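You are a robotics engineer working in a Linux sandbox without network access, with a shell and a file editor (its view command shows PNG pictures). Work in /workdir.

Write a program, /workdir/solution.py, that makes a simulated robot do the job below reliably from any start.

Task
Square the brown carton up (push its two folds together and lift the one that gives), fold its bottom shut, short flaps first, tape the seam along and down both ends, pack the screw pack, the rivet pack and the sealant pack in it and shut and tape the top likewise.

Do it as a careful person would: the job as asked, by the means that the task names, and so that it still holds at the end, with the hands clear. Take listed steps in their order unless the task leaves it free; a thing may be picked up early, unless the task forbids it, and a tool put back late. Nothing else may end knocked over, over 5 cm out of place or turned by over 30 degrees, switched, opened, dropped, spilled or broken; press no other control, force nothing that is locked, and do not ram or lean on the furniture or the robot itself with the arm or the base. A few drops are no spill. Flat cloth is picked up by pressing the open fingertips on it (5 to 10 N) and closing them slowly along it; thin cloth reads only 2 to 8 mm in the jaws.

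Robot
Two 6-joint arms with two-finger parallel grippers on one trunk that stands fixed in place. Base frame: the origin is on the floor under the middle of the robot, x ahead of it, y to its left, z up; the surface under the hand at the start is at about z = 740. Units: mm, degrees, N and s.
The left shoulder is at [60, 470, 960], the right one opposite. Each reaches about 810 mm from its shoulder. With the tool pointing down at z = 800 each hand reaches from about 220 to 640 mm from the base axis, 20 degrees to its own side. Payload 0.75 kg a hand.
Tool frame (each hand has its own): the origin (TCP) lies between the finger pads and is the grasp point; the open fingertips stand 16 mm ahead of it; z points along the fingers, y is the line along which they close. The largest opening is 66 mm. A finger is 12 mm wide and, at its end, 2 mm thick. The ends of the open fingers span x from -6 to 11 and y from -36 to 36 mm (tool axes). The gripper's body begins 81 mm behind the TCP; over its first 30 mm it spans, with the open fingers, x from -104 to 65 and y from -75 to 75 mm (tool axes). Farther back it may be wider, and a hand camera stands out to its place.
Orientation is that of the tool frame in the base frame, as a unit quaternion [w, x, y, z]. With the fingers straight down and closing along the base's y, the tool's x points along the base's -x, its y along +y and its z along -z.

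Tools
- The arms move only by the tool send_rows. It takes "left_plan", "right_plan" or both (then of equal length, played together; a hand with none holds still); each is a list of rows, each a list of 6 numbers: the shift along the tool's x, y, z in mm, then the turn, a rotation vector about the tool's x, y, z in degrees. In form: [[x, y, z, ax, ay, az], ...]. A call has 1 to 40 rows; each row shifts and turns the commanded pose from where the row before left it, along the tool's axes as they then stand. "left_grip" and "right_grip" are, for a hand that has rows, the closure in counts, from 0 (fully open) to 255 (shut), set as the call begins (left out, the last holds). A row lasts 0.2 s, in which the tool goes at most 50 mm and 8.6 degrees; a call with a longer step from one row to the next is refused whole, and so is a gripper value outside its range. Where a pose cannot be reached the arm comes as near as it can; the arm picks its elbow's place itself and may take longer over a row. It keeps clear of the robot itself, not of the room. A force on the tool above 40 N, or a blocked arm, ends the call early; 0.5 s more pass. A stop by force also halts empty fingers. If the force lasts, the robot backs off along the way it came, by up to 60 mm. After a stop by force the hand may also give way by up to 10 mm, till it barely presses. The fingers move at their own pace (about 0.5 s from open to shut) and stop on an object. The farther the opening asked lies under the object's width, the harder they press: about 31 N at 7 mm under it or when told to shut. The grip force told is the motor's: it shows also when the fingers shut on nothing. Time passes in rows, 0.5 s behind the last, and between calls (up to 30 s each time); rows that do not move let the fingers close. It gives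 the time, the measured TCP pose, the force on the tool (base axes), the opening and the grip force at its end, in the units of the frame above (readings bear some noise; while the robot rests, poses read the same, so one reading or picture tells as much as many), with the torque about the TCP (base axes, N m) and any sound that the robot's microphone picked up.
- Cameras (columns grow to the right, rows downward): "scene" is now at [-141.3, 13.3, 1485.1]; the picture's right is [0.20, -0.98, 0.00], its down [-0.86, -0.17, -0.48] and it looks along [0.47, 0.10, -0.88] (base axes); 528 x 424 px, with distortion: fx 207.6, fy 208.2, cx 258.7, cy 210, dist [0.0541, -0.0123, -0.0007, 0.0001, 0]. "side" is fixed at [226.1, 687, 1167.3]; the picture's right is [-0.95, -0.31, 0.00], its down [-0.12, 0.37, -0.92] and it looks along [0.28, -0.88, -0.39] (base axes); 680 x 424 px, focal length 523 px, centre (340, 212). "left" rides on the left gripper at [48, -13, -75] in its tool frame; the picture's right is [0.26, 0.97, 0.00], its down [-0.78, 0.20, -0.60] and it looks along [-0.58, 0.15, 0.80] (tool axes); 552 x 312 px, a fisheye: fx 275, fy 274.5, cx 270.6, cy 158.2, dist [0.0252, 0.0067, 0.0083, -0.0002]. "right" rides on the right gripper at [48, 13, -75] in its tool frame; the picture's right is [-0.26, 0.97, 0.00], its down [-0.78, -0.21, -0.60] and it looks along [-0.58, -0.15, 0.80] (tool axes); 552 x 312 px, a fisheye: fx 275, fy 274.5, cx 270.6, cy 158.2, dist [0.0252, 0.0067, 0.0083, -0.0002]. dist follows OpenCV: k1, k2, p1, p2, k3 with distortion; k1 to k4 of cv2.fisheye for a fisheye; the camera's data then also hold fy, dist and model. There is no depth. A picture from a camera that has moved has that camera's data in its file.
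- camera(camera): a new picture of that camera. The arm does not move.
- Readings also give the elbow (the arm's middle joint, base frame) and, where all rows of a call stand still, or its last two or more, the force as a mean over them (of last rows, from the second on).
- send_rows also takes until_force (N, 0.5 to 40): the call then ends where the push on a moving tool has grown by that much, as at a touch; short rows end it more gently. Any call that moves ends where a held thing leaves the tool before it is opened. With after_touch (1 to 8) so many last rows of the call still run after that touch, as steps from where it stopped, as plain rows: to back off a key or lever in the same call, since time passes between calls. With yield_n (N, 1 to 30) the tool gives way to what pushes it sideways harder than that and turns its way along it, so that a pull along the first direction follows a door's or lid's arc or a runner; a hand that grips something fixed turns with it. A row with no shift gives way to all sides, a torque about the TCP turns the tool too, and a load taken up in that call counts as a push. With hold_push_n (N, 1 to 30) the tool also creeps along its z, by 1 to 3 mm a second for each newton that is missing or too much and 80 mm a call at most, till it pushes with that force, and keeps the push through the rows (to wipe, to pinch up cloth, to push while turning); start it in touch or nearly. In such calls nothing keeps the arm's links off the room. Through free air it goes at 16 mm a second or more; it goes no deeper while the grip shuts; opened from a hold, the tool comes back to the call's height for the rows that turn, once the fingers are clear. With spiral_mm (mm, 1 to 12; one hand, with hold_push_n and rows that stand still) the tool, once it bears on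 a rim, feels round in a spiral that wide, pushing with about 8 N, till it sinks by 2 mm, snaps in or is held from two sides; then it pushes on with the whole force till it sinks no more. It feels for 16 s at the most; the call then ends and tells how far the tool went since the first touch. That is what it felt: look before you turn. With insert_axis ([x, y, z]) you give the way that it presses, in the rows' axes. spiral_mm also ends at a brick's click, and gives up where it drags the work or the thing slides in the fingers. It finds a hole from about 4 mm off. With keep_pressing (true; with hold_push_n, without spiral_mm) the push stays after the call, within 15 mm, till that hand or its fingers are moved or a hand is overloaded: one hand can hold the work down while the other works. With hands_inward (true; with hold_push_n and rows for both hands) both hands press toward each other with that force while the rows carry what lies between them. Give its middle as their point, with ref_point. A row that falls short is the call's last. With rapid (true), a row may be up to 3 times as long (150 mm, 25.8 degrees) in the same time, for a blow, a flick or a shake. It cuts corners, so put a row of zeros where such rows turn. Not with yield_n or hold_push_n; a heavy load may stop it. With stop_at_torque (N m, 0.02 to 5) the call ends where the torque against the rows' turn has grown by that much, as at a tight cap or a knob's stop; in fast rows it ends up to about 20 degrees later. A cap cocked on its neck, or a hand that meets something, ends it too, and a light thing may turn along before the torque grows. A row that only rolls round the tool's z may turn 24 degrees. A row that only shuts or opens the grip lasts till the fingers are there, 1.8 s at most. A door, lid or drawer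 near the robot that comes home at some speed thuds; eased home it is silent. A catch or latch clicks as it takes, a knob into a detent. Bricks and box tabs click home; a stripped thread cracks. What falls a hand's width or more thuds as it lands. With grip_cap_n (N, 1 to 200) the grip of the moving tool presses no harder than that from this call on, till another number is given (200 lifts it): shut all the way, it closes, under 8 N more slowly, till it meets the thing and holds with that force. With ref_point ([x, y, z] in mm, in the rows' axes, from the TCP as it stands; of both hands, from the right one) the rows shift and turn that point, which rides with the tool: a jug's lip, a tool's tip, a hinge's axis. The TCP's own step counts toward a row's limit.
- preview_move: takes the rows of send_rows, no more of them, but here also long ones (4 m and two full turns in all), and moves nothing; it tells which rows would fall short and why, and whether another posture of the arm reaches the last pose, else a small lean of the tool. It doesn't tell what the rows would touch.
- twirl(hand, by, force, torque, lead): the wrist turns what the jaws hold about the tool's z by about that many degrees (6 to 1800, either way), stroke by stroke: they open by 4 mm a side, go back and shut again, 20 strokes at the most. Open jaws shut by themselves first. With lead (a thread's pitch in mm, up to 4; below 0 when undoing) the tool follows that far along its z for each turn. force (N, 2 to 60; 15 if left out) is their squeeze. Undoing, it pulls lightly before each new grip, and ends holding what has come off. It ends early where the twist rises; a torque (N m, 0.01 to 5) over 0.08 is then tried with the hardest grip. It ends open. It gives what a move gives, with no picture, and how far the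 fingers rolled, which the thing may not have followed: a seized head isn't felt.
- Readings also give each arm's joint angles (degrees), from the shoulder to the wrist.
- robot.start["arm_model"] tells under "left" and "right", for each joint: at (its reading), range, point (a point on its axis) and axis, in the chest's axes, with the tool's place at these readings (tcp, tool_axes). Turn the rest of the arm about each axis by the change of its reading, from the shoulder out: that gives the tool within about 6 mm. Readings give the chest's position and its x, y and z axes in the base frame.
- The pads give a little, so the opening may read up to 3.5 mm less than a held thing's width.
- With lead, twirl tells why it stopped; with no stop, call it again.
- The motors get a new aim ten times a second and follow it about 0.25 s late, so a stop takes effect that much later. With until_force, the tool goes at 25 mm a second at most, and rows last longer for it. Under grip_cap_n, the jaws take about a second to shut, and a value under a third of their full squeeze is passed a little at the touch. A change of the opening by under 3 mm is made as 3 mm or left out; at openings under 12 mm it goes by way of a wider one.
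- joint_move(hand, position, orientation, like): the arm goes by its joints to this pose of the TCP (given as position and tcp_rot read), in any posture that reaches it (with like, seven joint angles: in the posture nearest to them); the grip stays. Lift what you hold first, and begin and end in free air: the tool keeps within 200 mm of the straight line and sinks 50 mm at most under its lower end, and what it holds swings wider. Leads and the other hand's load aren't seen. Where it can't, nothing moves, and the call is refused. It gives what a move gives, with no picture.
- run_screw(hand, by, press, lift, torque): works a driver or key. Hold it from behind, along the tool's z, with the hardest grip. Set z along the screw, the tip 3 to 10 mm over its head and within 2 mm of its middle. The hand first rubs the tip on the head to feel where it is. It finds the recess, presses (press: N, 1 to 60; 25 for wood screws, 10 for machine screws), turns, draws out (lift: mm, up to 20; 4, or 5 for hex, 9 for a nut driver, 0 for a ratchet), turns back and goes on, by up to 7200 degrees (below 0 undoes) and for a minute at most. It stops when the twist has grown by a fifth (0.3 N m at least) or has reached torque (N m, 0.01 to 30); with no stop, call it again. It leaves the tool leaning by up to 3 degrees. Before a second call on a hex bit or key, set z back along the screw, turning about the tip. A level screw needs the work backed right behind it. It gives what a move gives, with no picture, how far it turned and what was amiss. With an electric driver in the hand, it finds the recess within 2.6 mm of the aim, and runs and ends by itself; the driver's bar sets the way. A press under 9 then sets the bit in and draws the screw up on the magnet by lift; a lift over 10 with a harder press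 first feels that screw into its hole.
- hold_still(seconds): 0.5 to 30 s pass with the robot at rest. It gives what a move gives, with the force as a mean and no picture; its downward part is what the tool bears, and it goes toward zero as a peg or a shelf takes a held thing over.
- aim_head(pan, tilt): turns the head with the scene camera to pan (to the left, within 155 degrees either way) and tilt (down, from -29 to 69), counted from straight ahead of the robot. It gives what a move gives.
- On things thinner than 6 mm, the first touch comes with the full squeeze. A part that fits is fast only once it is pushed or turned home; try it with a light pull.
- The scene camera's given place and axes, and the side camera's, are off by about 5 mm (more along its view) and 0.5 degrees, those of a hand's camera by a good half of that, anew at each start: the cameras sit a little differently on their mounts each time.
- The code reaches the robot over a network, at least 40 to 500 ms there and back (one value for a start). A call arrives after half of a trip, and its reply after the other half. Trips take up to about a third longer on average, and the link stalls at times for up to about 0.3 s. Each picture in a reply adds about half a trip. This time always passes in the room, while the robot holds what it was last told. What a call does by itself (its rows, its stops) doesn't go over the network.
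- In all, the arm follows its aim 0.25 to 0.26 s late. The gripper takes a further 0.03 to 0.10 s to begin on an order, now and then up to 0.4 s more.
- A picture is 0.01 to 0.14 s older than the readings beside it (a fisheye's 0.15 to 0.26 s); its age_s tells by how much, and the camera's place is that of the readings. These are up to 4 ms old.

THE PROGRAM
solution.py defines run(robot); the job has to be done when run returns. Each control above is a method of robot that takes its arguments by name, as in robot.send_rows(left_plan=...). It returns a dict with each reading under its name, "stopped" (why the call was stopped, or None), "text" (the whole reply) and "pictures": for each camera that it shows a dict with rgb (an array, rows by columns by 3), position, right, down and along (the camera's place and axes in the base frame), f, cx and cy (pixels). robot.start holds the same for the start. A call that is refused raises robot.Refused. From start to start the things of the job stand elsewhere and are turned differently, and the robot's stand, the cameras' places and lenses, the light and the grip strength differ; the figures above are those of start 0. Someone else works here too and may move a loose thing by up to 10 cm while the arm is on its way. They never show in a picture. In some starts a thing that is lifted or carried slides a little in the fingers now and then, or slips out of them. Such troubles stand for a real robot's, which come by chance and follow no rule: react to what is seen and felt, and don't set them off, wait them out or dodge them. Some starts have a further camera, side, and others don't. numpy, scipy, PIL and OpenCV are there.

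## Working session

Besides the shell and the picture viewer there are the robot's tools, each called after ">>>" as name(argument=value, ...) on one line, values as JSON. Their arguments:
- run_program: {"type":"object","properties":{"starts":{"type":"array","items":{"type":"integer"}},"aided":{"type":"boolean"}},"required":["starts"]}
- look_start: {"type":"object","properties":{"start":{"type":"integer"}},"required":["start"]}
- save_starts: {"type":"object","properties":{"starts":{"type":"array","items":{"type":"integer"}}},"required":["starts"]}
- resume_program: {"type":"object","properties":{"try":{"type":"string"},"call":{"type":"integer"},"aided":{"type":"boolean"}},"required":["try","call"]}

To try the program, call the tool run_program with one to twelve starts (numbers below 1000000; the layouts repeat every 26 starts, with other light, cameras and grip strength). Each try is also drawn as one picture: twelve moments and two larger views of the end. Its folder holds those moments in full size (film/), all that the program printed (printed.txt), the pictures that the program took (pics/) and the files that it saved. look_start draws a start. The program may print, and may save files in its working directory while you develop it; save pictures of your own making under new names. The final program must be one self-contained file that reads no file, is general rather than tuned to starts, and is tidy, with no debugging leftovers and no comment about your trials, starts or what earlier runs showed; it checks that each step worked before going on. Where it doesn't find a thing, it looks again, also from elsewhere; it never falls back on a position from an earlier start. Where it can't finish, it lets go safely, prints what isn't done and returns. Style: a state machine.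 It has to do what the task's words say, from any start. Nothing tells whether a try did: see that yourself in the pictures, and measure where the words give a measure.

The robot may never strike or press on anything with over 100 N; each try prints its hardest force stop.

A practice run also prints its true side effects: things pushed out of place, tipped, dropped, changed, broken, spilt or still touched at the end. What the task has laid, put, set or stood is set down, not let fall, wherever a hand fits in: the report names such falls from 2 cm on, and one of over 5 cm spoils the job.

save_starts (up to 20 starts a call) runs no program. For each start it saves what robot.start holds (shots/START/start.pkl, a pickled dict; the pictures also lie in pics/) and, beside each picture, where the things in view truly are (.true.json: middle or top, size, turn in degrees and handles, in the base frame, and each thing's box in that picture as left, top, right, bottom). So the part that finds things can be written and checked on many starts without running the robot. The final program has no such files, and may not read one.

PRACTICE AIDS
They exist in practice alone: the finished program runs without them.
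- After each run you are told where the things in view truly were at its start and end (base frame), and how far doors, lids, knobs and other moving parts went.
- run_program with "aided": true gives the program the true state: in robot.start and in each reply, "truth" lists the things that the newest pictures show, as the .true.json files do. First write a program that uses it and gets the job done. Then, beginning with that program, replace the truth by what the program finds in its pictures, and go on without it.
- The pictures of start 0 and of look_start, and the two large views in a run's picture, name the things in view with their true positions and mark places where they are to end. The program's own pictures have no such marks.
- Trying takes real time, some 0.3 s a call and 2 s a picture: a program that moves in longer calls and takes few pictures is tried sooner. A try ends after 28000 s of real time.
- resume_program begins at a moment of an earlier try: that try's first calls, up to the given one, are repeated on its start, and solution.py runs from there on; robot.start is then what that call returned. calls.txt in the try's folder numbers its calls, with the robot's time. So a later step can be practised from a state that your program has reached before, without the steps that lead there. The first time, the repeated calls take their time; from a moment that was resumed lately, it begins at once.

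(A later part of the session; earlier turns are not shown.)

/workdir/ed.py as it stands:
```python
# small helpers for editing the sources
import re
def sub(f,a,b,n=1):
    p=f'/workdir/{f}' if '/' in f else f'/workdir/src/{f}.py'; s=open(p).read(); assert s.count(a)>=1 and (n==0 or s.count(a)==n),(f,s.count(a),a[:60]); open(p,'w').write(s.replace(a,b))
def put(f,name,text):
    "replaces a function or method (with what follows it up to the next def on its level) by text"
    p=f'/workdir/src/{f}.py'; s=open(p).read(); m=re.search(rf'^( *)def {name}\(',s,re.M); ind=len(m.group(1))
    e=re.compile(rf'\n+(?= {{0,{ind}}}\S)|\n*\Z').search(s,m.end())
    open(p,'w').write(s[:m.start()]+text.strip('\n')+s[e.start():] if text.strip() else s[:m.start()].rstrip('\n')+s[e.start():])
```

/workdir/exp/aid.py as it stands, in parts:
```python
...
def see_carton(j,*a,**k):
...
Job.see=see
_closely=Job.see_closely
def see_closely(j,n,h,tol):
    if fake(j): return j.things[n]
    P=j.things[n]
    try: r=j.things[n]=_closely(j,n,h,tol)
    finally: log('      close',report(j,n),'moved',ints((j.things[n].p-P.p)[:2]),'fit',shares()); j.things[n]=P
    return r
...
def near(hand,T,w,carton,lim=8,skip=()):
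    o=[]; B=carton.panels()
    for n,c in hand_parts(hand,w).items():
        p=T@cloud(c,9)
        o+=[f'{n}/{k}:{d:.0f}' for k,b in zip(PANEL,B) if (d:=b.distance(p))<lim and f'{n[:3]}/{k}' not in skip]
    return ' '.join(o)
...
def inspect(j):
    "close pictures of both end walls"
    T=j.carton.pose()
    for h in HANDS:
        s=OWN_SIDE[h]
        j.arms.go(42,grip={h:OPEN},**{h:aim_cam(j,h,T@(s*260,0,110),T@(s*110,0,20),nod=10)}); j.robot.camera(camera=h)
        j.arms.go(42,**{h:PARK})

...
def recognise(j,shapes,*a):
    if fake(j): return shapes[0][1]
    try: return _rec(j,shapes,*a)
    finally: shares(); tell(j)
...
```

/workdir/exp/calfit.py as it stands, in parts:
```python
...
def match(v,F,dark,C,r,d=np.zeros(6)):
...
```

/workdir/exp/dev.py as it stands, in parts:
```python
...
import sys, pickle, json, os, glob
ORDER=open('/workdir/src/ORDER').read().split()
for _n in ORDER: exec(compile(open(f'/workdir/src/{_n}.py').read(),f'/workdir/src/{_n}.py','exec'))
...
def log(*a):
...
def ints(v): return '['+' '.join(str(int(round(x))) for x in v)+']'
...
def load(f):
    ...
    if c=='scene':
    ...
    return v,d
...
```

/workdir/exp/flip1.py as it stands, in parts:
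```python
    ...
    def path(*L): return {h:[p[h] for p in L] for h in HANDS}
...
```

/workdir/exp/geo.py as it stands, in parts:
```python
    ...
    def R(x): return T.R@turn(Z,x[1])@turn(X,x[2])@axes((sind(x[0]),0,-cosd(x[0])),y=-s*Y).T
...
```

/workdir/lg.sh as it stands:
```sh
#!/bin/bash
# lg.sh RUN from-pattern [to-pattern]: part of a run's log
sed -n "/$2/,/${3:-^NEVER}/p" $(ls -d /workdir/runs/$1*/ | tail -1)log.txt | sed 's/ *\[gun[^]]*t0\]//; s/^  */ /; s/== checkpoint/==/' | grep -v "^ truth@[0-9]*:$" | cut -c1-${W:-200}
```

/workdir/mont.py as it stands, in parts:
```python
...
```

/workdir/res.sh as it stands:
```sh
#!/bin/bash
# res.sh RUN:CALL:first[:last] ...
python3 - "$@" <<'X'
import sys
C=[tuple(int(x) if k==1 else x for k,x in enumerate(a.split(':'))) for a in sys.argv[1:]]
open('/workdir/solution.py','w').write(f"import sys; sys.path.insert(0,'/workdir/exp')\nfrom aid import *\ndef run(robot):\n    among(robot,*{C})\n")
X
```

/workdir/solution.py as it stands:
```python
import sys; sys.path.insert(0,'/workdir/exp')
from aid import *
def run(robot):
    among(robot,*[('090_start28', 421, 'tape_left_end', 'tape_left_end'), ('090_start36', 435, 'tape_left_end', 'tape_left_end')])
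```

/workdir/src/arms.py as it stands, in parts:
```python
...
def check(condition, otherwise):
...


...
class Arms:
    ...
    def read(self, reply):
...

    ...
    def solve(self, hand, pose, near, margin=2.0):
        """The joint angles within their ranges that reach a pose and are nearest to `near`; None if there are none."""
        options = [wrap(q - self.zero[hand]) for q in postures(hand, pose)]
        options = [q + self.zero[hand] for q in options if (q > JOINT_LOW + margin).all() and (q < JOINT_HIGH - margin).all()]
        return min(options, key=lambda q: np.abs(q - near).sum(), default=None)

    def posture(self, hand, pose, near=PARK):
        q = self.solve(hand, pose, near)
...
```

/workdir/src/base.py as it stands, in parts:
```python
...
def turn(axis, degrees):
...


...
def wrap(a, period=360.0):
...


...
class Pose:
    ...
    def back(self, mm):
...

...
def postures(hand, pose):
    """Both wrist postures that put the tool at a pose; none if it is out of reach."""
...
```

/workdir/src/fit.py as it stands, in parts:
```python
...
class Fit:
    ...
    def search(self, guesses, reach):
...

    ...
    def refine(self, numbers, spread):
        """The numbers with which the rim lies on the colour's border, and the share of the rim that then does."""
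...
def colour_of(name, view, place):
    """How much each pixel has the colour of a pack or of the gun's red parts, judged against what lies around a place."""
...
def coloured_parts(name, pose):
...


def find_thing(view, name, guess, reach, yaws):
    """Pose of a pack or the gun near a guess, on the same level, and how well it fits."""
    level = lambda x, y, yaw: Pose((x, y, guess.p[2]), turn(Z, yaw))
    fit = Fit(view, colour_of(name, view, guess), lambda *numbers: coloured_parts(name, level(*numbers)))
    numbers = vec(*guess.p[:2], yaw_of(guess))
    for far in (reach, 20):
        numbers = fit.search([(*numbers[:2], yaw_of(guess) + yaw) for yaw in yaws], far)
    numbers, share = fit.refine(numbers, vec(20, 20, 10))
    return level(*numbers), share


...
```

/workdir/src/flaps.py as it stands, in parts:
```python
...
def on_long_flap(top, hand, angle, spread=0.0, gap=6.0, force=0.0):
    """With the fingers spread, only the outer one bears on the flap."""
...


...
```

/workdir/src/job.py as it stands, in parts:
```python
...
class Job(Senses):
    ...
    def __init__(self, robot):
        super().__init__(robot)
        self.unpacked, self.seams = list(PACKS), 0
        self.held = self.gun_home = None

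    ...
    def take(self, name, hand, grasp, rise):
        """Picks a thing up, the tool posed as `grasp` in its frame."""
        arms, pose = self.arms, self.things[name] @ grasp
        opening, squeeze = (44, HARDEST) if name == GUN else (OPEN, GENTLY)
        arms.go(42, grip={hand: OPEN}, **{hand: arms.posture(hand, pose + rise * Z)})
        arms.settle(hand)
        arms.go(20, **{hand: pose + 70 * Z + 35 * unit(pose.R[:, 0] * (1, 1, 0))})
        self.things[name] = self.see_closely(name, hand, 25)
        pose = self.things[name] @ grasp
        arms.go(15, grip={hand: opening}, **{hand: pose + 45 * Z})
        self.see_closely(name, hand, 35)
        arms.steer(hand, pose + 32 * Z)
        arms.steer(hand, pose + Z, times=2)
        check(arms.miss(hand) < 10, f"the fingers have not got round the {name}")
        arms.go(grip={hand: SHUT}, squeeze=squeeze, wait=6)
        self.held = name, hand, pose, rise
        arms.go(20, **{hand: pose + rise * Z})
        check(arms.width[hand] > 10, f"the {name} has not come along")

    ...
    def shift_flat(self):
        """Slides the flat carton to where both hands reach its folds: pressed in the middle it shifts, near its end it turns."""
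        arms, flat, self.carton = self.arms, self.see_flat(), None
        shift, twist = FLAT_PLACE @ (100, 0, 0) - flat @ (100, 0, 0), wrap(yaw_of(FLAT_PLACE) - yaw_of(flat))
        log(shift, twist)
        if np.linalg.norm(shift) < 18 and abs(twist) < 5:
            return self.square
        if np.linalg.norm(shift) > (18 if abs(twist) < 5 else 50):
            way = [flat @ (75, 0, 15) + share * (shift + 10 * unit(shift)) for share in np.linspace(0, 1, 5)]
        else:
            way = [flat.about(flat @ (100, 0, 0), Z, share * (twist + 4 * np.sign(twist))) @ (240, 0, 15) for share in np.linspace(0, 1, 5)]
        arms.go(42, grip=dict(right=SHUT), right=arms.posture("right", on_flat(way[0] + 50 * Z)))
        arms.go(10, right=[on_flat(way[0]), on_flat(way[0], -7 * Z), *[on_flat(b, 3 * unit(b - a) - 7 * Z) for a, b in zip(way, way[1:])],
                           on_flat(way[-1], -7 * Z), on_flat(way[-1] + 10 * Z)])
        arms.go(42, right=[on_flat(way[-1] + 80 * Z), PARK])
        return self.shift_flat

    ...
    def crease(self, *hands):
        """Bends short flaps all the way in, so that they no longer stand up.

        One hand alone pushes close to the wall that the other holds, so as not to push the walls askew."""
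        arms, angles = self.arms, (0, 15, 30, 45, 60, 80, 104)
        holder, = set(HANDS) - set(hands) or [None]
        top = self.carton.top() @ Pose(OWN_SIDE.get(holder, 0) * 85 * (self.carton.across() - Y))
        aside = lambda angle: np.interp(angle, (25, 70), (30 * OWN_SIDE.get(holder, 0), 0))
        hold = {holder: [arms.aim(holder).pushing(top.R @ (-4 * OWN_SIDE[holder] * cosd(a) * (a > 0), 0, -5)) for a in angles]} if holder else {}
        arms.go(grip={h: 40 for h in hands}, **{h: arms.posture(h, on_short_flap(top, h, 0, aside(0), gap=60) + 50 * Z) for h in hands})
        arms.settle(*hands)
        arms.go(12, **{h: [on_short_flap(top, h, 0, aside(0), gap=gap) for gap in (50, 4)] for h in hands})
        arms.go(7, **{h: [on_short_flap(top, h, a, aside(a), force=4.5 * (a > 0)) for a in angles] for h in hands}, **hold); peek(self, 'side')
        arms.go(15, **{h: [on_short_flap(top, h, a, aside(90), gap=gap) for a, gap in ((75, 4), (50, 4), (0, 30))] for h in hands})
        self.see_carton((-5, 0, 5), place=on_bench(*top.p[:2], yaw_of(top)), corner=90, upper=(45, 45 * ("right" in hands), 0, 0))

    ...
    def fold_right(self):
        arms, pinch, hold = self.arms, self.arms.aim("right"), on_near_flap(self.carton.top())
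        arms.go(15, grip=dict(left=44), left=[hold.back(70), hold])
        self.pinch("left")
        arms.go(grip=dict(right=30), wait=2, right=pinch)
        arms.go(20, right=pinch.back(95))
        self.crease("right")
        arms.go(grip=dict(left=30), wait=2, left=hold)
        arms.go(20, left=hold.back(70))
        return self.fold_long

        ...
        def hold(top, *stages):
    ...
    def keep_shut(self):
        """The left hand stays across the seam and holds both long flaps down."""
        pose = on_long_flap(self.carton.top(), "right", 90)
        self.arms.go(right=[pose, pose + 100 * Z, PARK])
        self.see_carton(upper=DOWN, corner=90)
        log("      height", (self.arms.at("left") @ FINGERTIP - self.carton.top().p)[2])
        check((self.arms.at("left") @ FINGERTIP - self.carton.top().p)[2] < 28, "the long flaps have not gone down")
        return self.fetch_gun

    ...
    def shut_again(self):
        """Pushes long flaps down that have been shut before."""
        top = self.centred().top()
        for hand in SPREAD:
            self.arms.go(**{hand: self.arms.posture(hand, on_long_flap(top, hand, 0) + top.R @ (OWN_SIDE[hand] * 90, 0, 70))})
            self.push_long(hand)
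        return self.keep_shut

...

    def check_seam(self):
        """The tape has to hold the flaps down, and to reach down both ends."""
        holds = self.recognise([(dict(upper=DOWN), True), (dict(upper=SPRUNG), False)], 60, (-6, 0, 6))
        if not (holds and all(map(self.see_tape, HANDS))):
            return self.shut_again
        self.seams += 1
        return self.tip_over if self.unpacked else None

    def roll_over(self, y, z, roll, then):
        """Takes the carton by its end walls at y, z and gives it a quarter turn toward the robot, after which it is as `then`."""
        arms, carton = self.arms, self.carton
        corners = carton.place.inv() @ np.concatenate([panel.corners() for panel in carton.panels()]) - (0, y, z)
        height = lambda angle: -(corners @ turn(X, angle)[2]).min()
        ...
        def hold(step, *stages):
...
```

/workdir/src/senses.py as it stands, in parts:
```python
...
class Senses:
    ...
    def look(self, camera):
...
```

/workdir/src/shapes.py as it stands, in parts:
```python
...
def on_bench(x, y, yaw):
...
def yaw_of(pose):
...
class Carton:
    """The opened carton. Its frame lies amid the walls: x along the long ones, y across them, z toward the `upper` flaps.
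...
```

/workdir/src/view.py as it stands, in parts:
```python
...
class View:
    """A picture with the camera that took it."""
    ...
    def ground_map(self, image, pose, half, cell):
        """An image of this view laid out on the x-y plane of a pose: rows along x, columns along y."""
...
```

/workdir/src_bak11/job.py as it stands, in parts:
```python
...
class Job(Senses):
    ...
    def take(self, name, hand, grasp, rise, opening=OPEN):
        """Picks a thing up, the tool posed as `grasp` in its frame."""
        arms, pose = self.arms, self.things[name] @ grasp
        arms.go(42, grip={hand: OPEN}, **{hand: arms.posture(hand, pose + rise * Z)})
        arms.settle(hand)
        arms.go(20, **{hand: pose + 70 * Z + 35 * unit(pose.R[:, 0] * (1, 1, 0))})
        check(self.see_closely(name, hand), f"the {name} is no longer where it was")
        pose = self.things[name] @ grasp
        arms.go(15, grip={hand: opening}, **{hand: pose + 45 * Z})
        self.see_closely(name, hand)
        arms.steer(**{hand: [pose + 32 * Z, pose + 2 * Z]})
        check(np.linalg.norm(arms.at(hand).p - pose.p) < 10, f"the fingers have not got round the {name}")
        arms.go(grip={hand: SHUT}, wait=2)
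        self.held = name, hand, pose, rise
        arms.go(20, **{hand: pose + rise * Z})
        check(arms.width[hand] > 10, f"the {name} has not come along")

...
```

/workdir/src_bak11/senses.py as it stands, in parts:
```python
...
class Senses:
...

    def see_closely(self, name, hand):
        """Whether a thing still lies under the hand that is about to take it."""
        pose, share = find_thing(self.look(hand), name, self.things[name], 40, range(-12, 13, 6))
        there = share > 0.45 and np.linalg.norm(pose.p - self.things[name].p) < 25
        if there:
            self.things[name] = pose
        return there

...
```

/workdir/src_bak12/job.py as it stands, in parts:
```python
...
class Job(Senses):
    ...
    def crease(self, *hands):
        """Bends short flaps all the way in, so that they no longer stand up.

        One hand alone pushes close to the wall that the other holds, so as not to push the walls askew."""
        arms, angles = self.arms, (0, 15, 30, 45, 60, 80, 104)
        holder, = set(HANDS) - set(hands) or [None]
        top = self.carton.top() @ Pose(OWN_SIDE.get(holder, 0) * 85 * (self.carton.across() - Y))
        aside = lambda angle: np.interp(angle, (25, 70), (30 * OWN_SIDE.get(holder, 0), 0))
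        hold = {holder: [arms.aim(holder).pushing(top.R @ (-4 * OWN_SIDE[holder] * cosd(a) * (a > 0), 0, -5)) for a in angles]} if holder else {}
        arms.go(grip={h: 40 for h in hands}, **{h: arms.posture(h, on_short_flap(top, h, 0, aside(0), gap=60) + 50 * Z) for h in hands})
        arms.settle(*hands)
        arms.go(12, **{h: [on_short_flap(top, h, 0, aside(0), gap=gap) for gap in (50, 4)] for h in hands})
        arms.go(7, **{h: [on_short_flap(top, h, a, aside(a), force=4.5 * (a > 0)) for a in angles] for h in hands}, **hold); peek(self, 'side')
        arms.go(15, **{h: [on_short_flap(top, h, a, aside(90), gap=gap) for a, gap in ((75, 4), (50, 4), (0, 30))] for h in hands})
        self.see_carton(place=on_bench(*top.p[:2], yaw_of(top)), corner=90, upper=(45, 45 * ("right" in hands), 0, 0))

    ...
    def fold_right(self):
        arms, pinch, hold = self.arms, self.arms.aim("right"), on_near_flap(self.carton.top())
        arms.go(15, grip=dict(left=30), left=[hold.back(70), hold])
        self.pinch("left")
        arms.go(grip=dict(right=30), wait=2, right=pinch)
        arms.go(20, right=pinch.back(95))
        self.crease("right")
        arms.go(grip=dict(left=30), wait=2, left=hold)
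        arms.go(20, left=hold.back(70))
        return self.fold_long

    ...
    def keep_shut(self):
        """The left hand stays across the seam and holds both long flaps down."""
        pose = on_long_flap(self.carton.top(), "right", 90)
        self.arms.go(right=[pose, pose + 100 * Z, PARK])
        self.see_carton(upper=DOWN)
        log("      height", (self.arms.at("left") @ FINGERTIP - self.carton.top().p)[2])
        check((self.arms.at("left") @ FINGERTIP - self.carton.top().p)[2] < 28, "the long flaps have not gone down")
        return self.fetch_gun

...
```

View /workdir/v/a.png

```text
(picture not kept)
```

```bash
cd /workdir && python - <<'EOF'
from ed import *
sub('job','self.see_carton(place=on_bench(*top.p[:2], yaw_of(top)), corner=90,','self.see_carton((-5, 0, 5), place=on_bench(*top.p[:2], yaw_of(top)), corner=90,')
sub('job','self.see_carton(upper=DOWN)','self.see_carton(upper=DOWN, corner=90)')
sub('job','arms.go(15, grip=dict(left=30), left=[hold.back(70), hold])','arms.go(15, grip=dict(left=44), left=[hold.back(70), hold])')
EOF
cat > exp/evalclose.py <<'EOF'
import sys,re; sys.path.insert(0,'/workdir/exp')
from aid import *
import aid
for r in sorted(sum((glob.glob(f'/workdir/runs/{r}*') for r in sys.argv[1:]),[])):
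    L=open(r+'/log.txt').read(); o=''
    for m in re.finditer(r'#(\d+) t\d+ ([LR]).*\n\s+close\s+(\w+)',L):
        h='left' if m[2]=='L' else 'right'; name=next(n for n in [*PACKS,GUN] if n.startswith(m[3]))
        v,d=load(f'{r}/p{int(m[1])+2:03d}_{h}.pkl'); P=d['state']['things'][name]
        a,s=aid._ft(v,name,P,40,range(-12,13,6))
        level=lambda x,y,yaw:Pose((x,y,P.p[2]),turn(Z,yaw))
        n,s0=Fit(v,colour_of(name,v,P),lambda *k:coloured_parts(name,level(*k))).refine(vec(*P.p[:2],yaw_of(P)),vec(20,20,10))
        if s<.7 or np.linalg.norm(a.p-P.p)>12: o+=f' {m[3]}#{m[1]} {s:.2f}/{np.linalg.norm(a.p-P.p):.0f} ref {s0:.2f}/{np.linalg.norm(n[:2]-P.p[:2]):.0f};'
    print(r[14:17],r[-2:],o)
EOF
python exp/evalclose.py 086 090
```

```text
086 27 
086 28 
086 29  sea#91 0.74/18 ref 1.00/0; sea#325 0.71/24 ref 1.00/0;
086 31  sea#91 0.48/69 ref 1.00/1;
086 34  sea#339 0.73/19 ref 1.00/0;
086 35  riv#72 0.58/1 ref 0.58/1;
090 26  riv#72 0.97/76 ref 0.00/0;
090 27 
090 28  sea#336 0.73/16 ref 1.00/1;
090 30 
090 32  sea#355 0.77/12 ref 1.00/1;
090 33  sea#92 0.31/109 ref 1.00/1; sea#107 0.35/96 ref 1.00/5; sea#122 0.31/108 ref 1.00/1;
090 36  riv#320 0.53/3 ref 0.53/3;
090 37 
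```

```bash
cd /workdir && python - <<'EOF'
from ed import *
sub('fit','for far in (reach, 20):','for far in (reach, 20) if reach else ():')
put('senses','see_closely','''    def see_closely(self, name, hand):
        """The pose of a thing that has to lie still under the hand that is about to take it."""
        view, last = self.look(hand), self.things[name]
        pose, share = max((find_thing(view, name, last, reach, range(-12, 13, 6)) for reach in (0, 40)), key=lambda found: found[1])
        check(share > 0.38 and np.linalg.norm(pose.p - last.p) < 25, f"the {name} is no longer where it was")
        return pose
''')
sub('job','self.see_closely(name, hand, 25)','self.see_closely(name, hand)')
sub('job','self.see_closely(name, hand, 35)','self.see_closely(name, hand)')
EOF
sed -i 's/def see_closely(j,n,h,tol)/def see_closely(j,n,h)/; s/_closely(j,n,h,tol)/_closely(j,n,h)/' exp/aid.py
grep "checkpoint" runs/090_start32/log.txt | awk '{printf "%s:%s ", $3,$5}' | cut -c1-700; echo; F=($(ls runs/090_start32/p*_scene.png)); echo ${F[@]} | sed 's#runs/090_start32/p##g; s/_scene.png//g'
```

```text
47:survey 67:clear_bench 87:clear_bench 106:clear_bench 108:clear_bench 113:shift_flat 118:shift_flat 123:shift_flat 128:shift_flat 133:shift_flat 135:shift_flat 150:square 160:stand 167:overfold 174:fold_left 187:fold_right 204:fold_long 207:keep_shut 221:fetch_gun 229:seat_gun 236:tape_right_end 243:tape_seam 259:tape_left_end 267:return_gun 277:check_seam 284:tip_over 292:set_upright 314:pack 320:check_contents 342:pack 348:check_contents 371:pack 377:check_contents 385:fold_top 402:fold_long 405:keep_shut 418:fetch_gun 426:seat_gun 433:tape_right_end 440:tape_seam 452:tape_left_end 463:return_gun 473:check_seam 

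006 007 046 048 068 088 107 109 114 119 124 129 134 149 159 166 173 184 188 206 208 268 283 290 293 294 307 315 321 322 335 343 349 350 364 372 378 384 386 404 406 464
```

```bash
cd /workdir && R=runs/090_start32; ./mont.py v/a.png 4 1.4 @150,90,430,300 $R/p006_scene.png $R/p107_scene.png $R/p114_scene.png $R/p119_scene.png $R/p124_scene.png $R/p134_scene.png $R/p268_scene.png $R/p464_scene.png
```

```text
(588, 1568, 3)
```

View /workdir/v/a.png

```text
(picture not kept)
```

```bash
cd /workdir && R=runs/090_start32; ls $R | grep "p0[234].*_right.png" | tr '\n' ' '; W=150 ./lg.sh 090_start32 "checkpoint 108" "checkpoint 123"; F=($(ls $R/p0[234]*_right.png)); ./mont.py v/a.png 3 0.9 ${F[@]:0:6}
```

```text
p029_right.png p032_right.png p035_right.png p038_right.png p041_right.png p044_right.png == 108 after clear_bench
-- shift_flat
 truth@109: [carton 565 -321 742 y-89 t0]
[-120.1  208.1    0. ] 8.626050183405084
#110 t199 R[567 -390 819] e[-2 2 -2] a1 F[-2 0 2] w0
#111 t207 R[437 -173 778] e[-8 1 -4] a1 F[-1 0 -3] w0
#112 t210 R[371 -470 1180] e[-3 0 5] a1 F[1 0 -2] w0
== 113 after shift_flat
-- shift_flat
 truth@114: [carton 492 -194 742 y-90 t0]
[-45.5  81.6   0. ] 9.741156423027519
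#115 t215 R[492 -261 820] e[-4 3 -1] a1 F[1 1 1] w0
#116 t220 R[441 -177 771] e[-4 -3 -10] a1 F[0 1 -3] w0
#117 t223 R[370 -466 1176] e[-4 4 1] a1 F[1 0 -2] w0
== 118 after shift_flat
-- shift_flat
 truth@119: [carton 453 -119 742 y-89 t0]
[-7.9  6.3  0. ] 8.817790214095055
#120 t227 R[465 -354 822] e[3 1 1] a1 F[0 0 2] w0
#121 t231 R[492 -347 777] e[-1 3 -5] a1 F[-1 0 -3] w0
#122 t234 R[374 -467 1172] e[0 3 -3] a1 F[0 0 -2] w0
== 123 after shift_flat
(562, 1491, 3)
```

View /workdir/v/a.png

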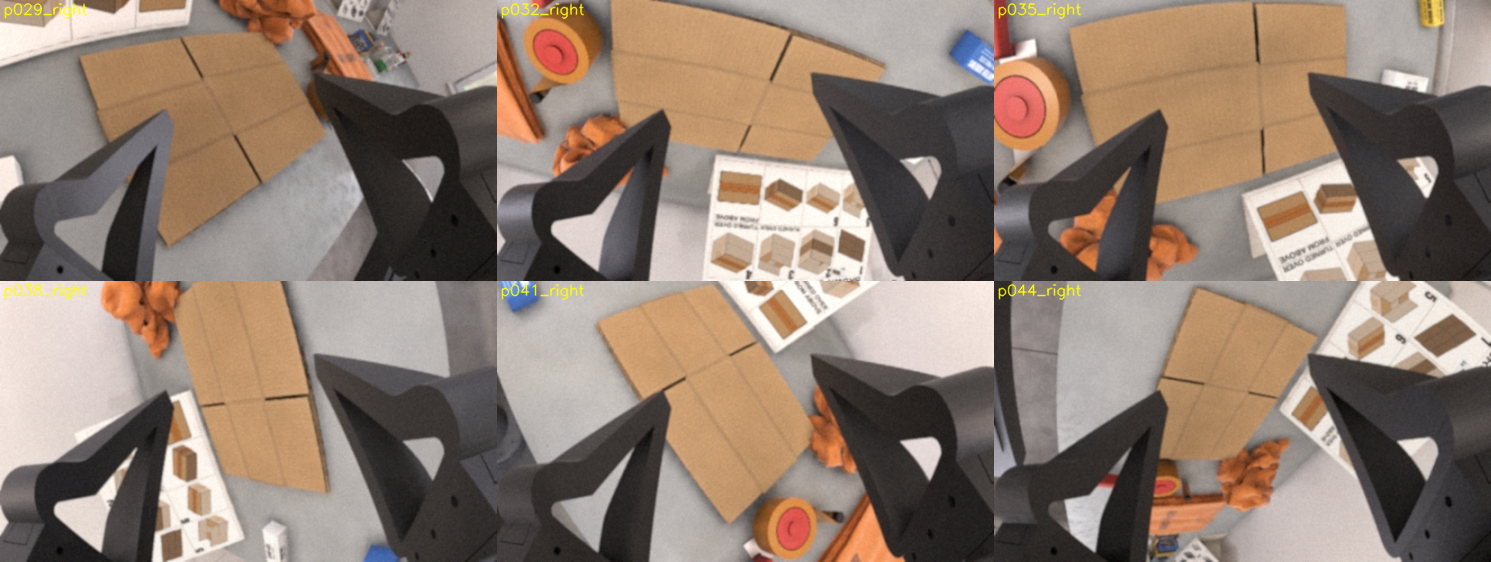

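```bash
cd /workdir && ls shots | tr '\n' ' '; ls shots/6 shots/6/pics; cat > exp/shirt.py <<'EOF'
import sys,json; sys.path.insert(0,'/workdir/exp')
from aid import *
T=[]
for s in range(26):
    d=pickle.load(open(f'/workdir/shots/{s}/start.pkl','rb')); v=View(d['pictures']['scene'])
    P=on_bench(560,-300,0)
    m=v.ground_map(v.rgb,P+5*Z,(330,480),4.5)[::-1,::-1].copy()
    cv2.putText(m,str(s),(2,14),0,.5,(255,255,0),1); T.append(m)
T+=[T[0]*0]*2
cv2.imwrite('/workdir/v/a.png',np.vstack([np.hstack(T[k:k+7]) for k in range(0,28,7)])[...,::-1])
EOF
python exp/shirt.py
```

```text
0 1 10 101 11 12 127 13 14 15 153 16 17 179 18 19 2 20 21 22 23 24 25 3 4 49 5 6 7 75 8 9 shots/6:
pics
start.pkl

shots/6/pics:
000_left.json
000_left.png
000_left.true.json
000_right.json
000_right.png
000_right.true.json
000_scene.json
000_scene.png
000_scene.true.json
000_side.json
000_side.png
000_side.true.json
```

View /workdir/v/a.png

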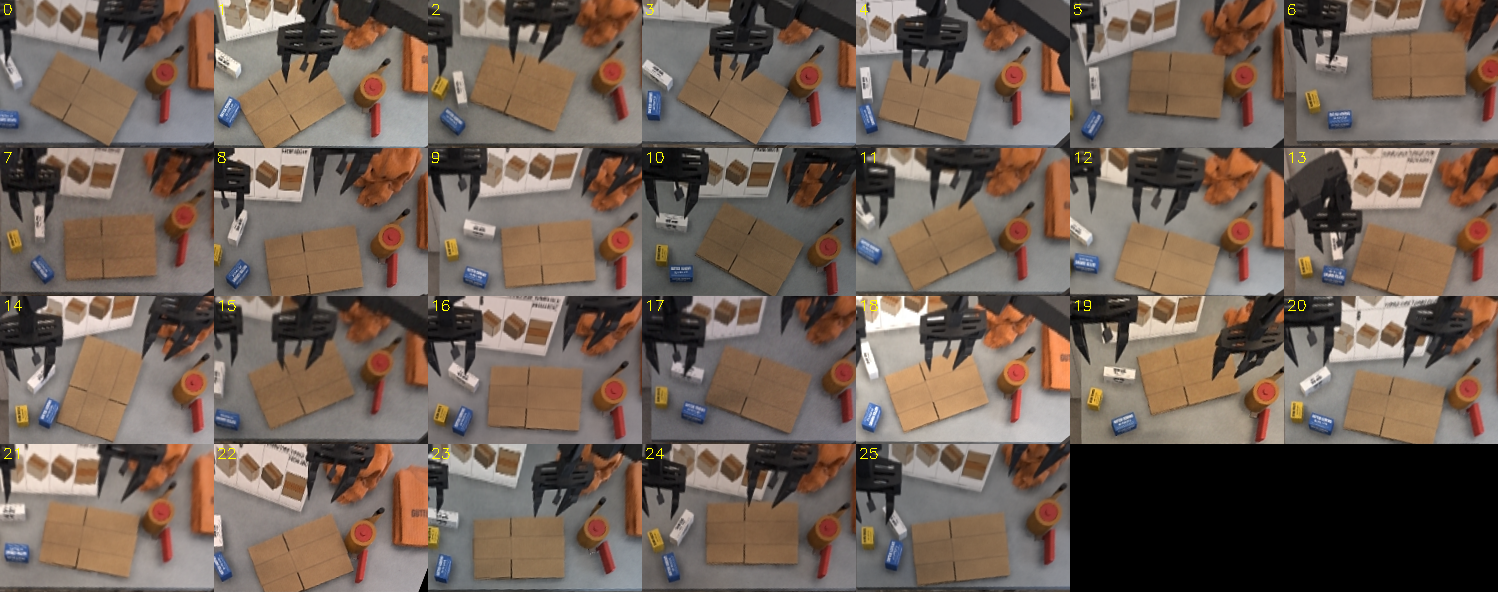

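```bash
cd /workdir && python - <<'EOF'
from ed import *
sub('job','''        if np.linalg.norm(shift) > (18 if abs(twist) < 5 else 50):
''','''        if np.linalg.norm(shift) > (18 if abs(twist) < 5 else 50):
            shift = shift * X if shift[0] < -50 else shift                  # first away from what stands behind it
''')
EOF
./res.sh 090_start32:108:shift_flat:square
```

```text
(no output)
```

>>> resume_program(try="090_start32", call=108, aided=true)

```text
start 32: the program ran to its end; ended at 311 s after 47 calls; force stops 0; side effects: shirt was pushed out of place; parcel screws is still touched; parcel rivets is still touched; parcel sealant is still touched; picture: runs/092_start32/film.png
truly, at the start (base frame, mm): screw pack middle [325.0, -59.0, 760.0], turned -176.0 degrees; brown carton inside top [520.0, -322.0, 829.0], turned -89.0 degrees; rivet pack middle [403.0, 58.0, 758.0], turned -75.0 degrees; sealant pack middle [571.0, -24.0, 757.0], turned 172.0 degrees; brown carton front bottom flap middle [471.0, -323.0, 742.0], turned to 0.1 degrees (shut 90.0, open 0.0); brown carton left bottom flap middle [474.0, -288.0, 749.0], turned to 0.0 degrees (shut 90.0, open 0.0); brown carton back bottom flap middle [474.0, -493.0, 752.0], turned to 0.0 degrees (shut 90.0, open 0.0); brown carton right bottom flap middle [479.0, -528.0, 745.0], turned to -0.0 degrees (shut 90.0, open 0.0); brown carton left wall middle [564.0, -286.0, 749.0], turned to 2.0 degrees (shut 90.0, open 0.0); brown carton back wall middle [568.0, -491.0, 752.0], turned to 178.0 degrees (shut 90.0, open 0.0)
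truly, at the end (base frame, mm): brown carton middle [435.0, -113.0, 742.0], turned -85.0 degrees; screw pack middle [74.0, -89.0, 853.0], turned -90.0 degrees; brown carton inside top [390.0, -117.0, 828.0], turned -85.0 degrees; rivet pack middle [75.0, -4.0, 851.0], turned -90.0 degrees; sealant pack middle [86.0, 93.0, 850.0], turned 90.0 degrees; brown carton back bottom flap middle [356.0, -273.0, 822.0], turned to -0.0 degrees (shut 90.0, open 0.0); brown carton back wall middle [449.0, -264.0, 822.0], turned to 153.4 degrees (shut 90.0, open 0.0); brown carton right bottom flap middle [364.0, -317.0, 780.0], turned to 0.4 degrees (shut 90.0, open 0.0); brown carton right wall middle [453.0, -309.0, 780.0], turned to 26.6 degrees (shut 90.0, open 0.0)
truly, parts that move: brown carton front bottom flap turns from 90 (shut) to 0 (open) degrees: 0.1 at the start, 0 to 0.3 on the way, 0.3 at the end; brown carton left bottom flap turns from 90 (shut) to 0 (open) degrees: 0 at the start, 0 to 0 on the way, 0 at the end; brown carton back bottom flap turns from 90 (shut) to 0 (open) degrees: 0 at the start, 0 to 0 on the way, -0 at the end; brown carton right bottom flap turns from 90 (shut) to 0 (open) degrees: -0 at the start, -0 to 0.4 on the way, 0.4 at the end; brown carton left wall turns from 90 (shut) to 0 (open) degrees: 2 at the start, 2 to 55.6 on the way, 26.6 at the end; brown carton back wall turns from 90 (shut) to 0 (open) degrees: 178 at the start, 124.4 to 178 on the way, 153.4 at the end; brown carton left top flap turns from 90 (shut) to 0 (open) degrees: 0 at the start, 0 to 0 on the way, 0 at the end; brown carton front top flap turns from 90 (shut) to 0 (open) degrees: 0 at the start, 0 to 0 on the way, 0 at the end
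```

```bash
cd /workdir && R=runs/092_start32; grep "truth@\|!!" $R/log.txt | cut -c1-100; ./mont.py v/a.png 5 1.5 @180,100,370,270 $R/p*_scene.png
```

```text
   truth@109:
   truth@114:
   truth@119:
   truth@124:
   truth@129:
   truth@134:
   truth@139:
   truth@146: lw=11 [gun 470 -688 769 y-5 t0]
   truth@148: [carton 438 -114 742 y-84 t0] lw=33
   truth@151: [carton 436 -114 742 y-85 t0] lw=27
   truth@154: [carton 435 -113 742 y-85 t0]
(765, 1425, 3)
```

View /workdir/v/a.png

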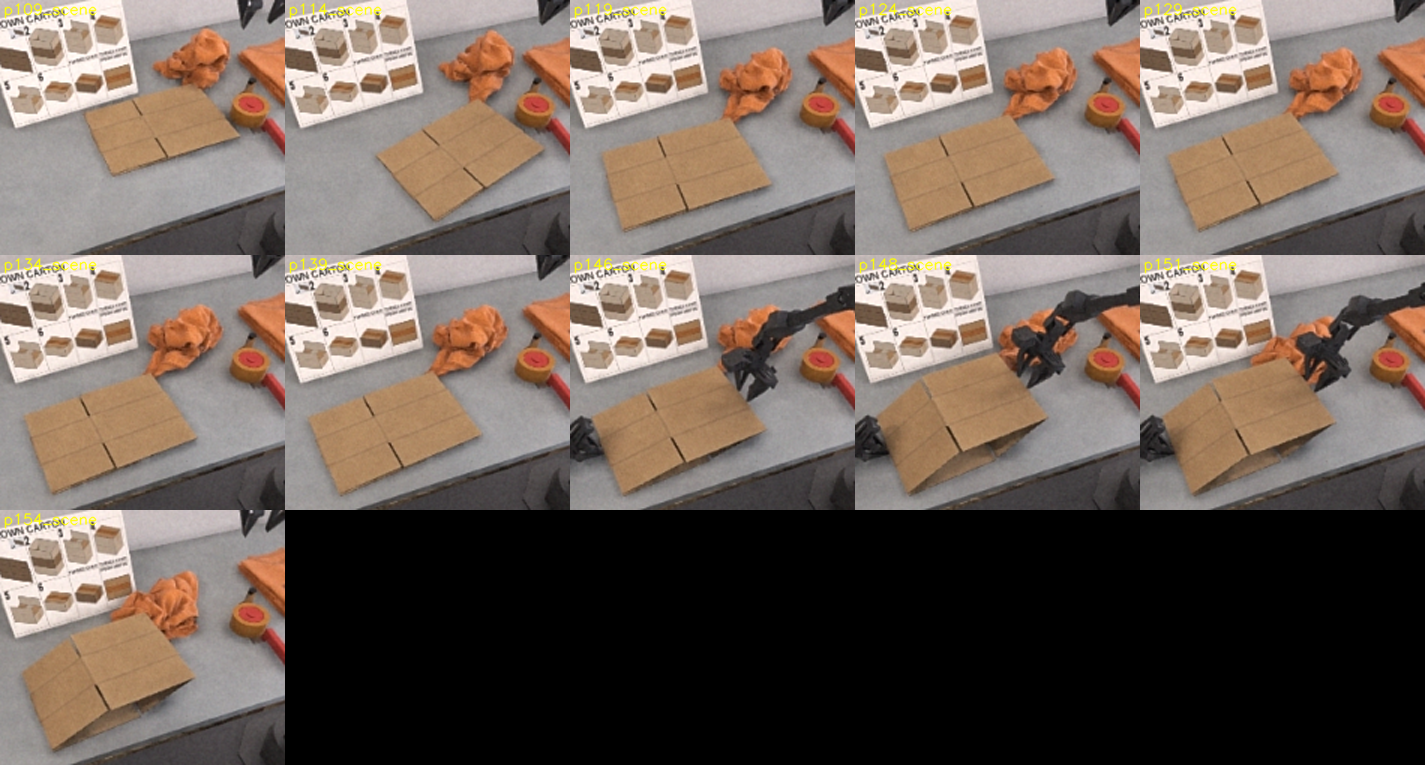

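```bash
cd /workdir && python - <<'EOF'
from ed import *
sub('job','''            shift = shift * X if shift[0] < -50 else shift                  # first away from what stands behind it
''','')
sub('arms','''        options = [wrap(q - self.zero[hand]) for q in postures(hand, pose)]
''','''        options = [wrap(q - self.zero[hand]) for q in postures(hand, pose)]
        for q in options:
            roll = near[5] + wrap(q[5] - near[5])
            q[5] = np.clip(roll, -172.5, 172.5) if abs(roll) < 190 else q[5]    # the last joint may stop a little short
''')
sub('job',"top.R @ (OWN_SIDE[hand] * 90, 0, 70)","top.R @ (OWN_SIDE[hand] * 90, 0, 20)")
sub('job',"self.unpacked, self.seams = list(PACKS), 0","self.unpacked, self.seams, self.tapings = list(PACKS), 0, 0")
put('job','check_seam','''    def check_seam(self):
        """The tape has to hold the flaps down, and to reach down both ends."""
        if not self.recognise([(dict(upper=DOWN), True), (dict(upper=SPRUNG), False)], 60, (-6, 0, 6)):
            return self.shut_again
        self.tapings += 1
        if not all(map(self.see_tape, HANDS)):
            if self.tapings < 3:
                return self.shut_again
            print(f"Not done: tape is not seen down both ends of the {'top' if self.seams else 'bottom'} seam")
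        self.seams, self.tapings = self.seams + 1, 0
        return self.tip_over if self.unpacked else None
''')
EOF
cat > build.py <<'EOF'
#!/usr/bin/env python3
import re
HEAD='''"""Squares a flat carton up, tapes its bottom, packs three packs in it and tapes its top.

The class Job at the end is the state machine; what comes before it are its means of moving and seeing.
Lengths are in mm, angles in degrees and forces in N.
"""
'''
parts=[]
for n in open('src/ORDER').read().split():
    out=[]
    for l in open(f'src/{n}.py').read().rstrip().split('\n'):
        l=re.sub(r"; peek\(self, '\w+'\)","",l)
        if re.match(r"\s*(log\(|peek\(|if .*: peek\()",l): continue
        out.append(l)
    parts.append('\n'.join(out))
text=HEAD+'\n\n\n'.join(parts)+'\n\n\ndef run(robot):\n    Job(robot).run()\n'
assert not re.search(r'(?<![.\w])(log|peek|ints)\(',text)
open('solution.py','w').write(text); open('final.py','w').write(text)
compile(text,'solution.py','exec'); print(len(text.split('\n')),'lines; longest',max(map(len,text.split('\n'))))
EOF
chmod +x build.py
cat > /tmp/t.py <<'EOF'
import sys; sys.path.insert(0,'/workdir/exp')
from aid import *
for lower in (0,90):
  for dx in (-25,0,25):
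    top=Carton(WORK_PLACE+dx*X,lower=lower).top()
    print(lower,dx,[[ints(q) for q in postures(h,on_long_flap(top,h,0)+top.R@(OWN_SIDE[h]*90,0,up))[:1]] for h in HANDS for up in (20,70)])
EOF
python /tmp/t.py; ./res.sh 090_start27:257:shut_again; grep "checkpoint 25[0-9]" runs/090_start27/log.txt; cat src/calib.py | grep -n "log(\|peek(" ; ./build.py; python -m pyflakes solution.py 2>&1 | head
```

```text
0 -25 [['[70 9 91 1 45 -3]'], ['[70 8 83 1 54 -2]'], ['[7 29 62 34 96 80]'], ['[7 30 51 35 104 86]']]
0 0 [['[67 11 89 4 45 -7]'], ['[67 10 80 4 55 -6]'], ['[6 36 51 35 100 83]'], ['[6 39 36 37 109 90]']]
0 25 [['[64 13 86 6 46 -11]'], ['[64 12 77 6 56 -10]'], ['[6 45 35 36 106 87]'], []]
90 -25 [['[70 14 101 2 30 -3]'], ['[70 11 96 2 38 -3]'], ['[7 32 74 34 84 72]'], ['[7 30 67 34 91 77]']]
90 0 [['[67 16 99 6 31 -9]'], ['[67 13 93 5 39 -8]'], ['[6 37 64 34 87 74]'], ['[6 36 57 34 94 79]']]
90 25 [['[64 18 96 9 32 -14]'], ['[64 15 91 7 40 -12]'], ['[6 43 53 34 92 77]'], ['[6 43 44 35 99 82]']]
== checkpoint 256 after check_seam
1653 lines; longest 169
python3.13: No module named pyflakes
```

```bash
cd /workdir; ./res.sh 090_start27:256:shut_again; ./dry.py 2>&1 | tail -5 | cut -c1-200; ./build.py
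```

```text
t191 !! left table -1 lowest 767
t447 !! right table 12 lowest 843
t448 !! right table 7 lowest 834
t449 !! right table 12 lowest 843
dry ok, time 503
1653 lines; longest 169
```

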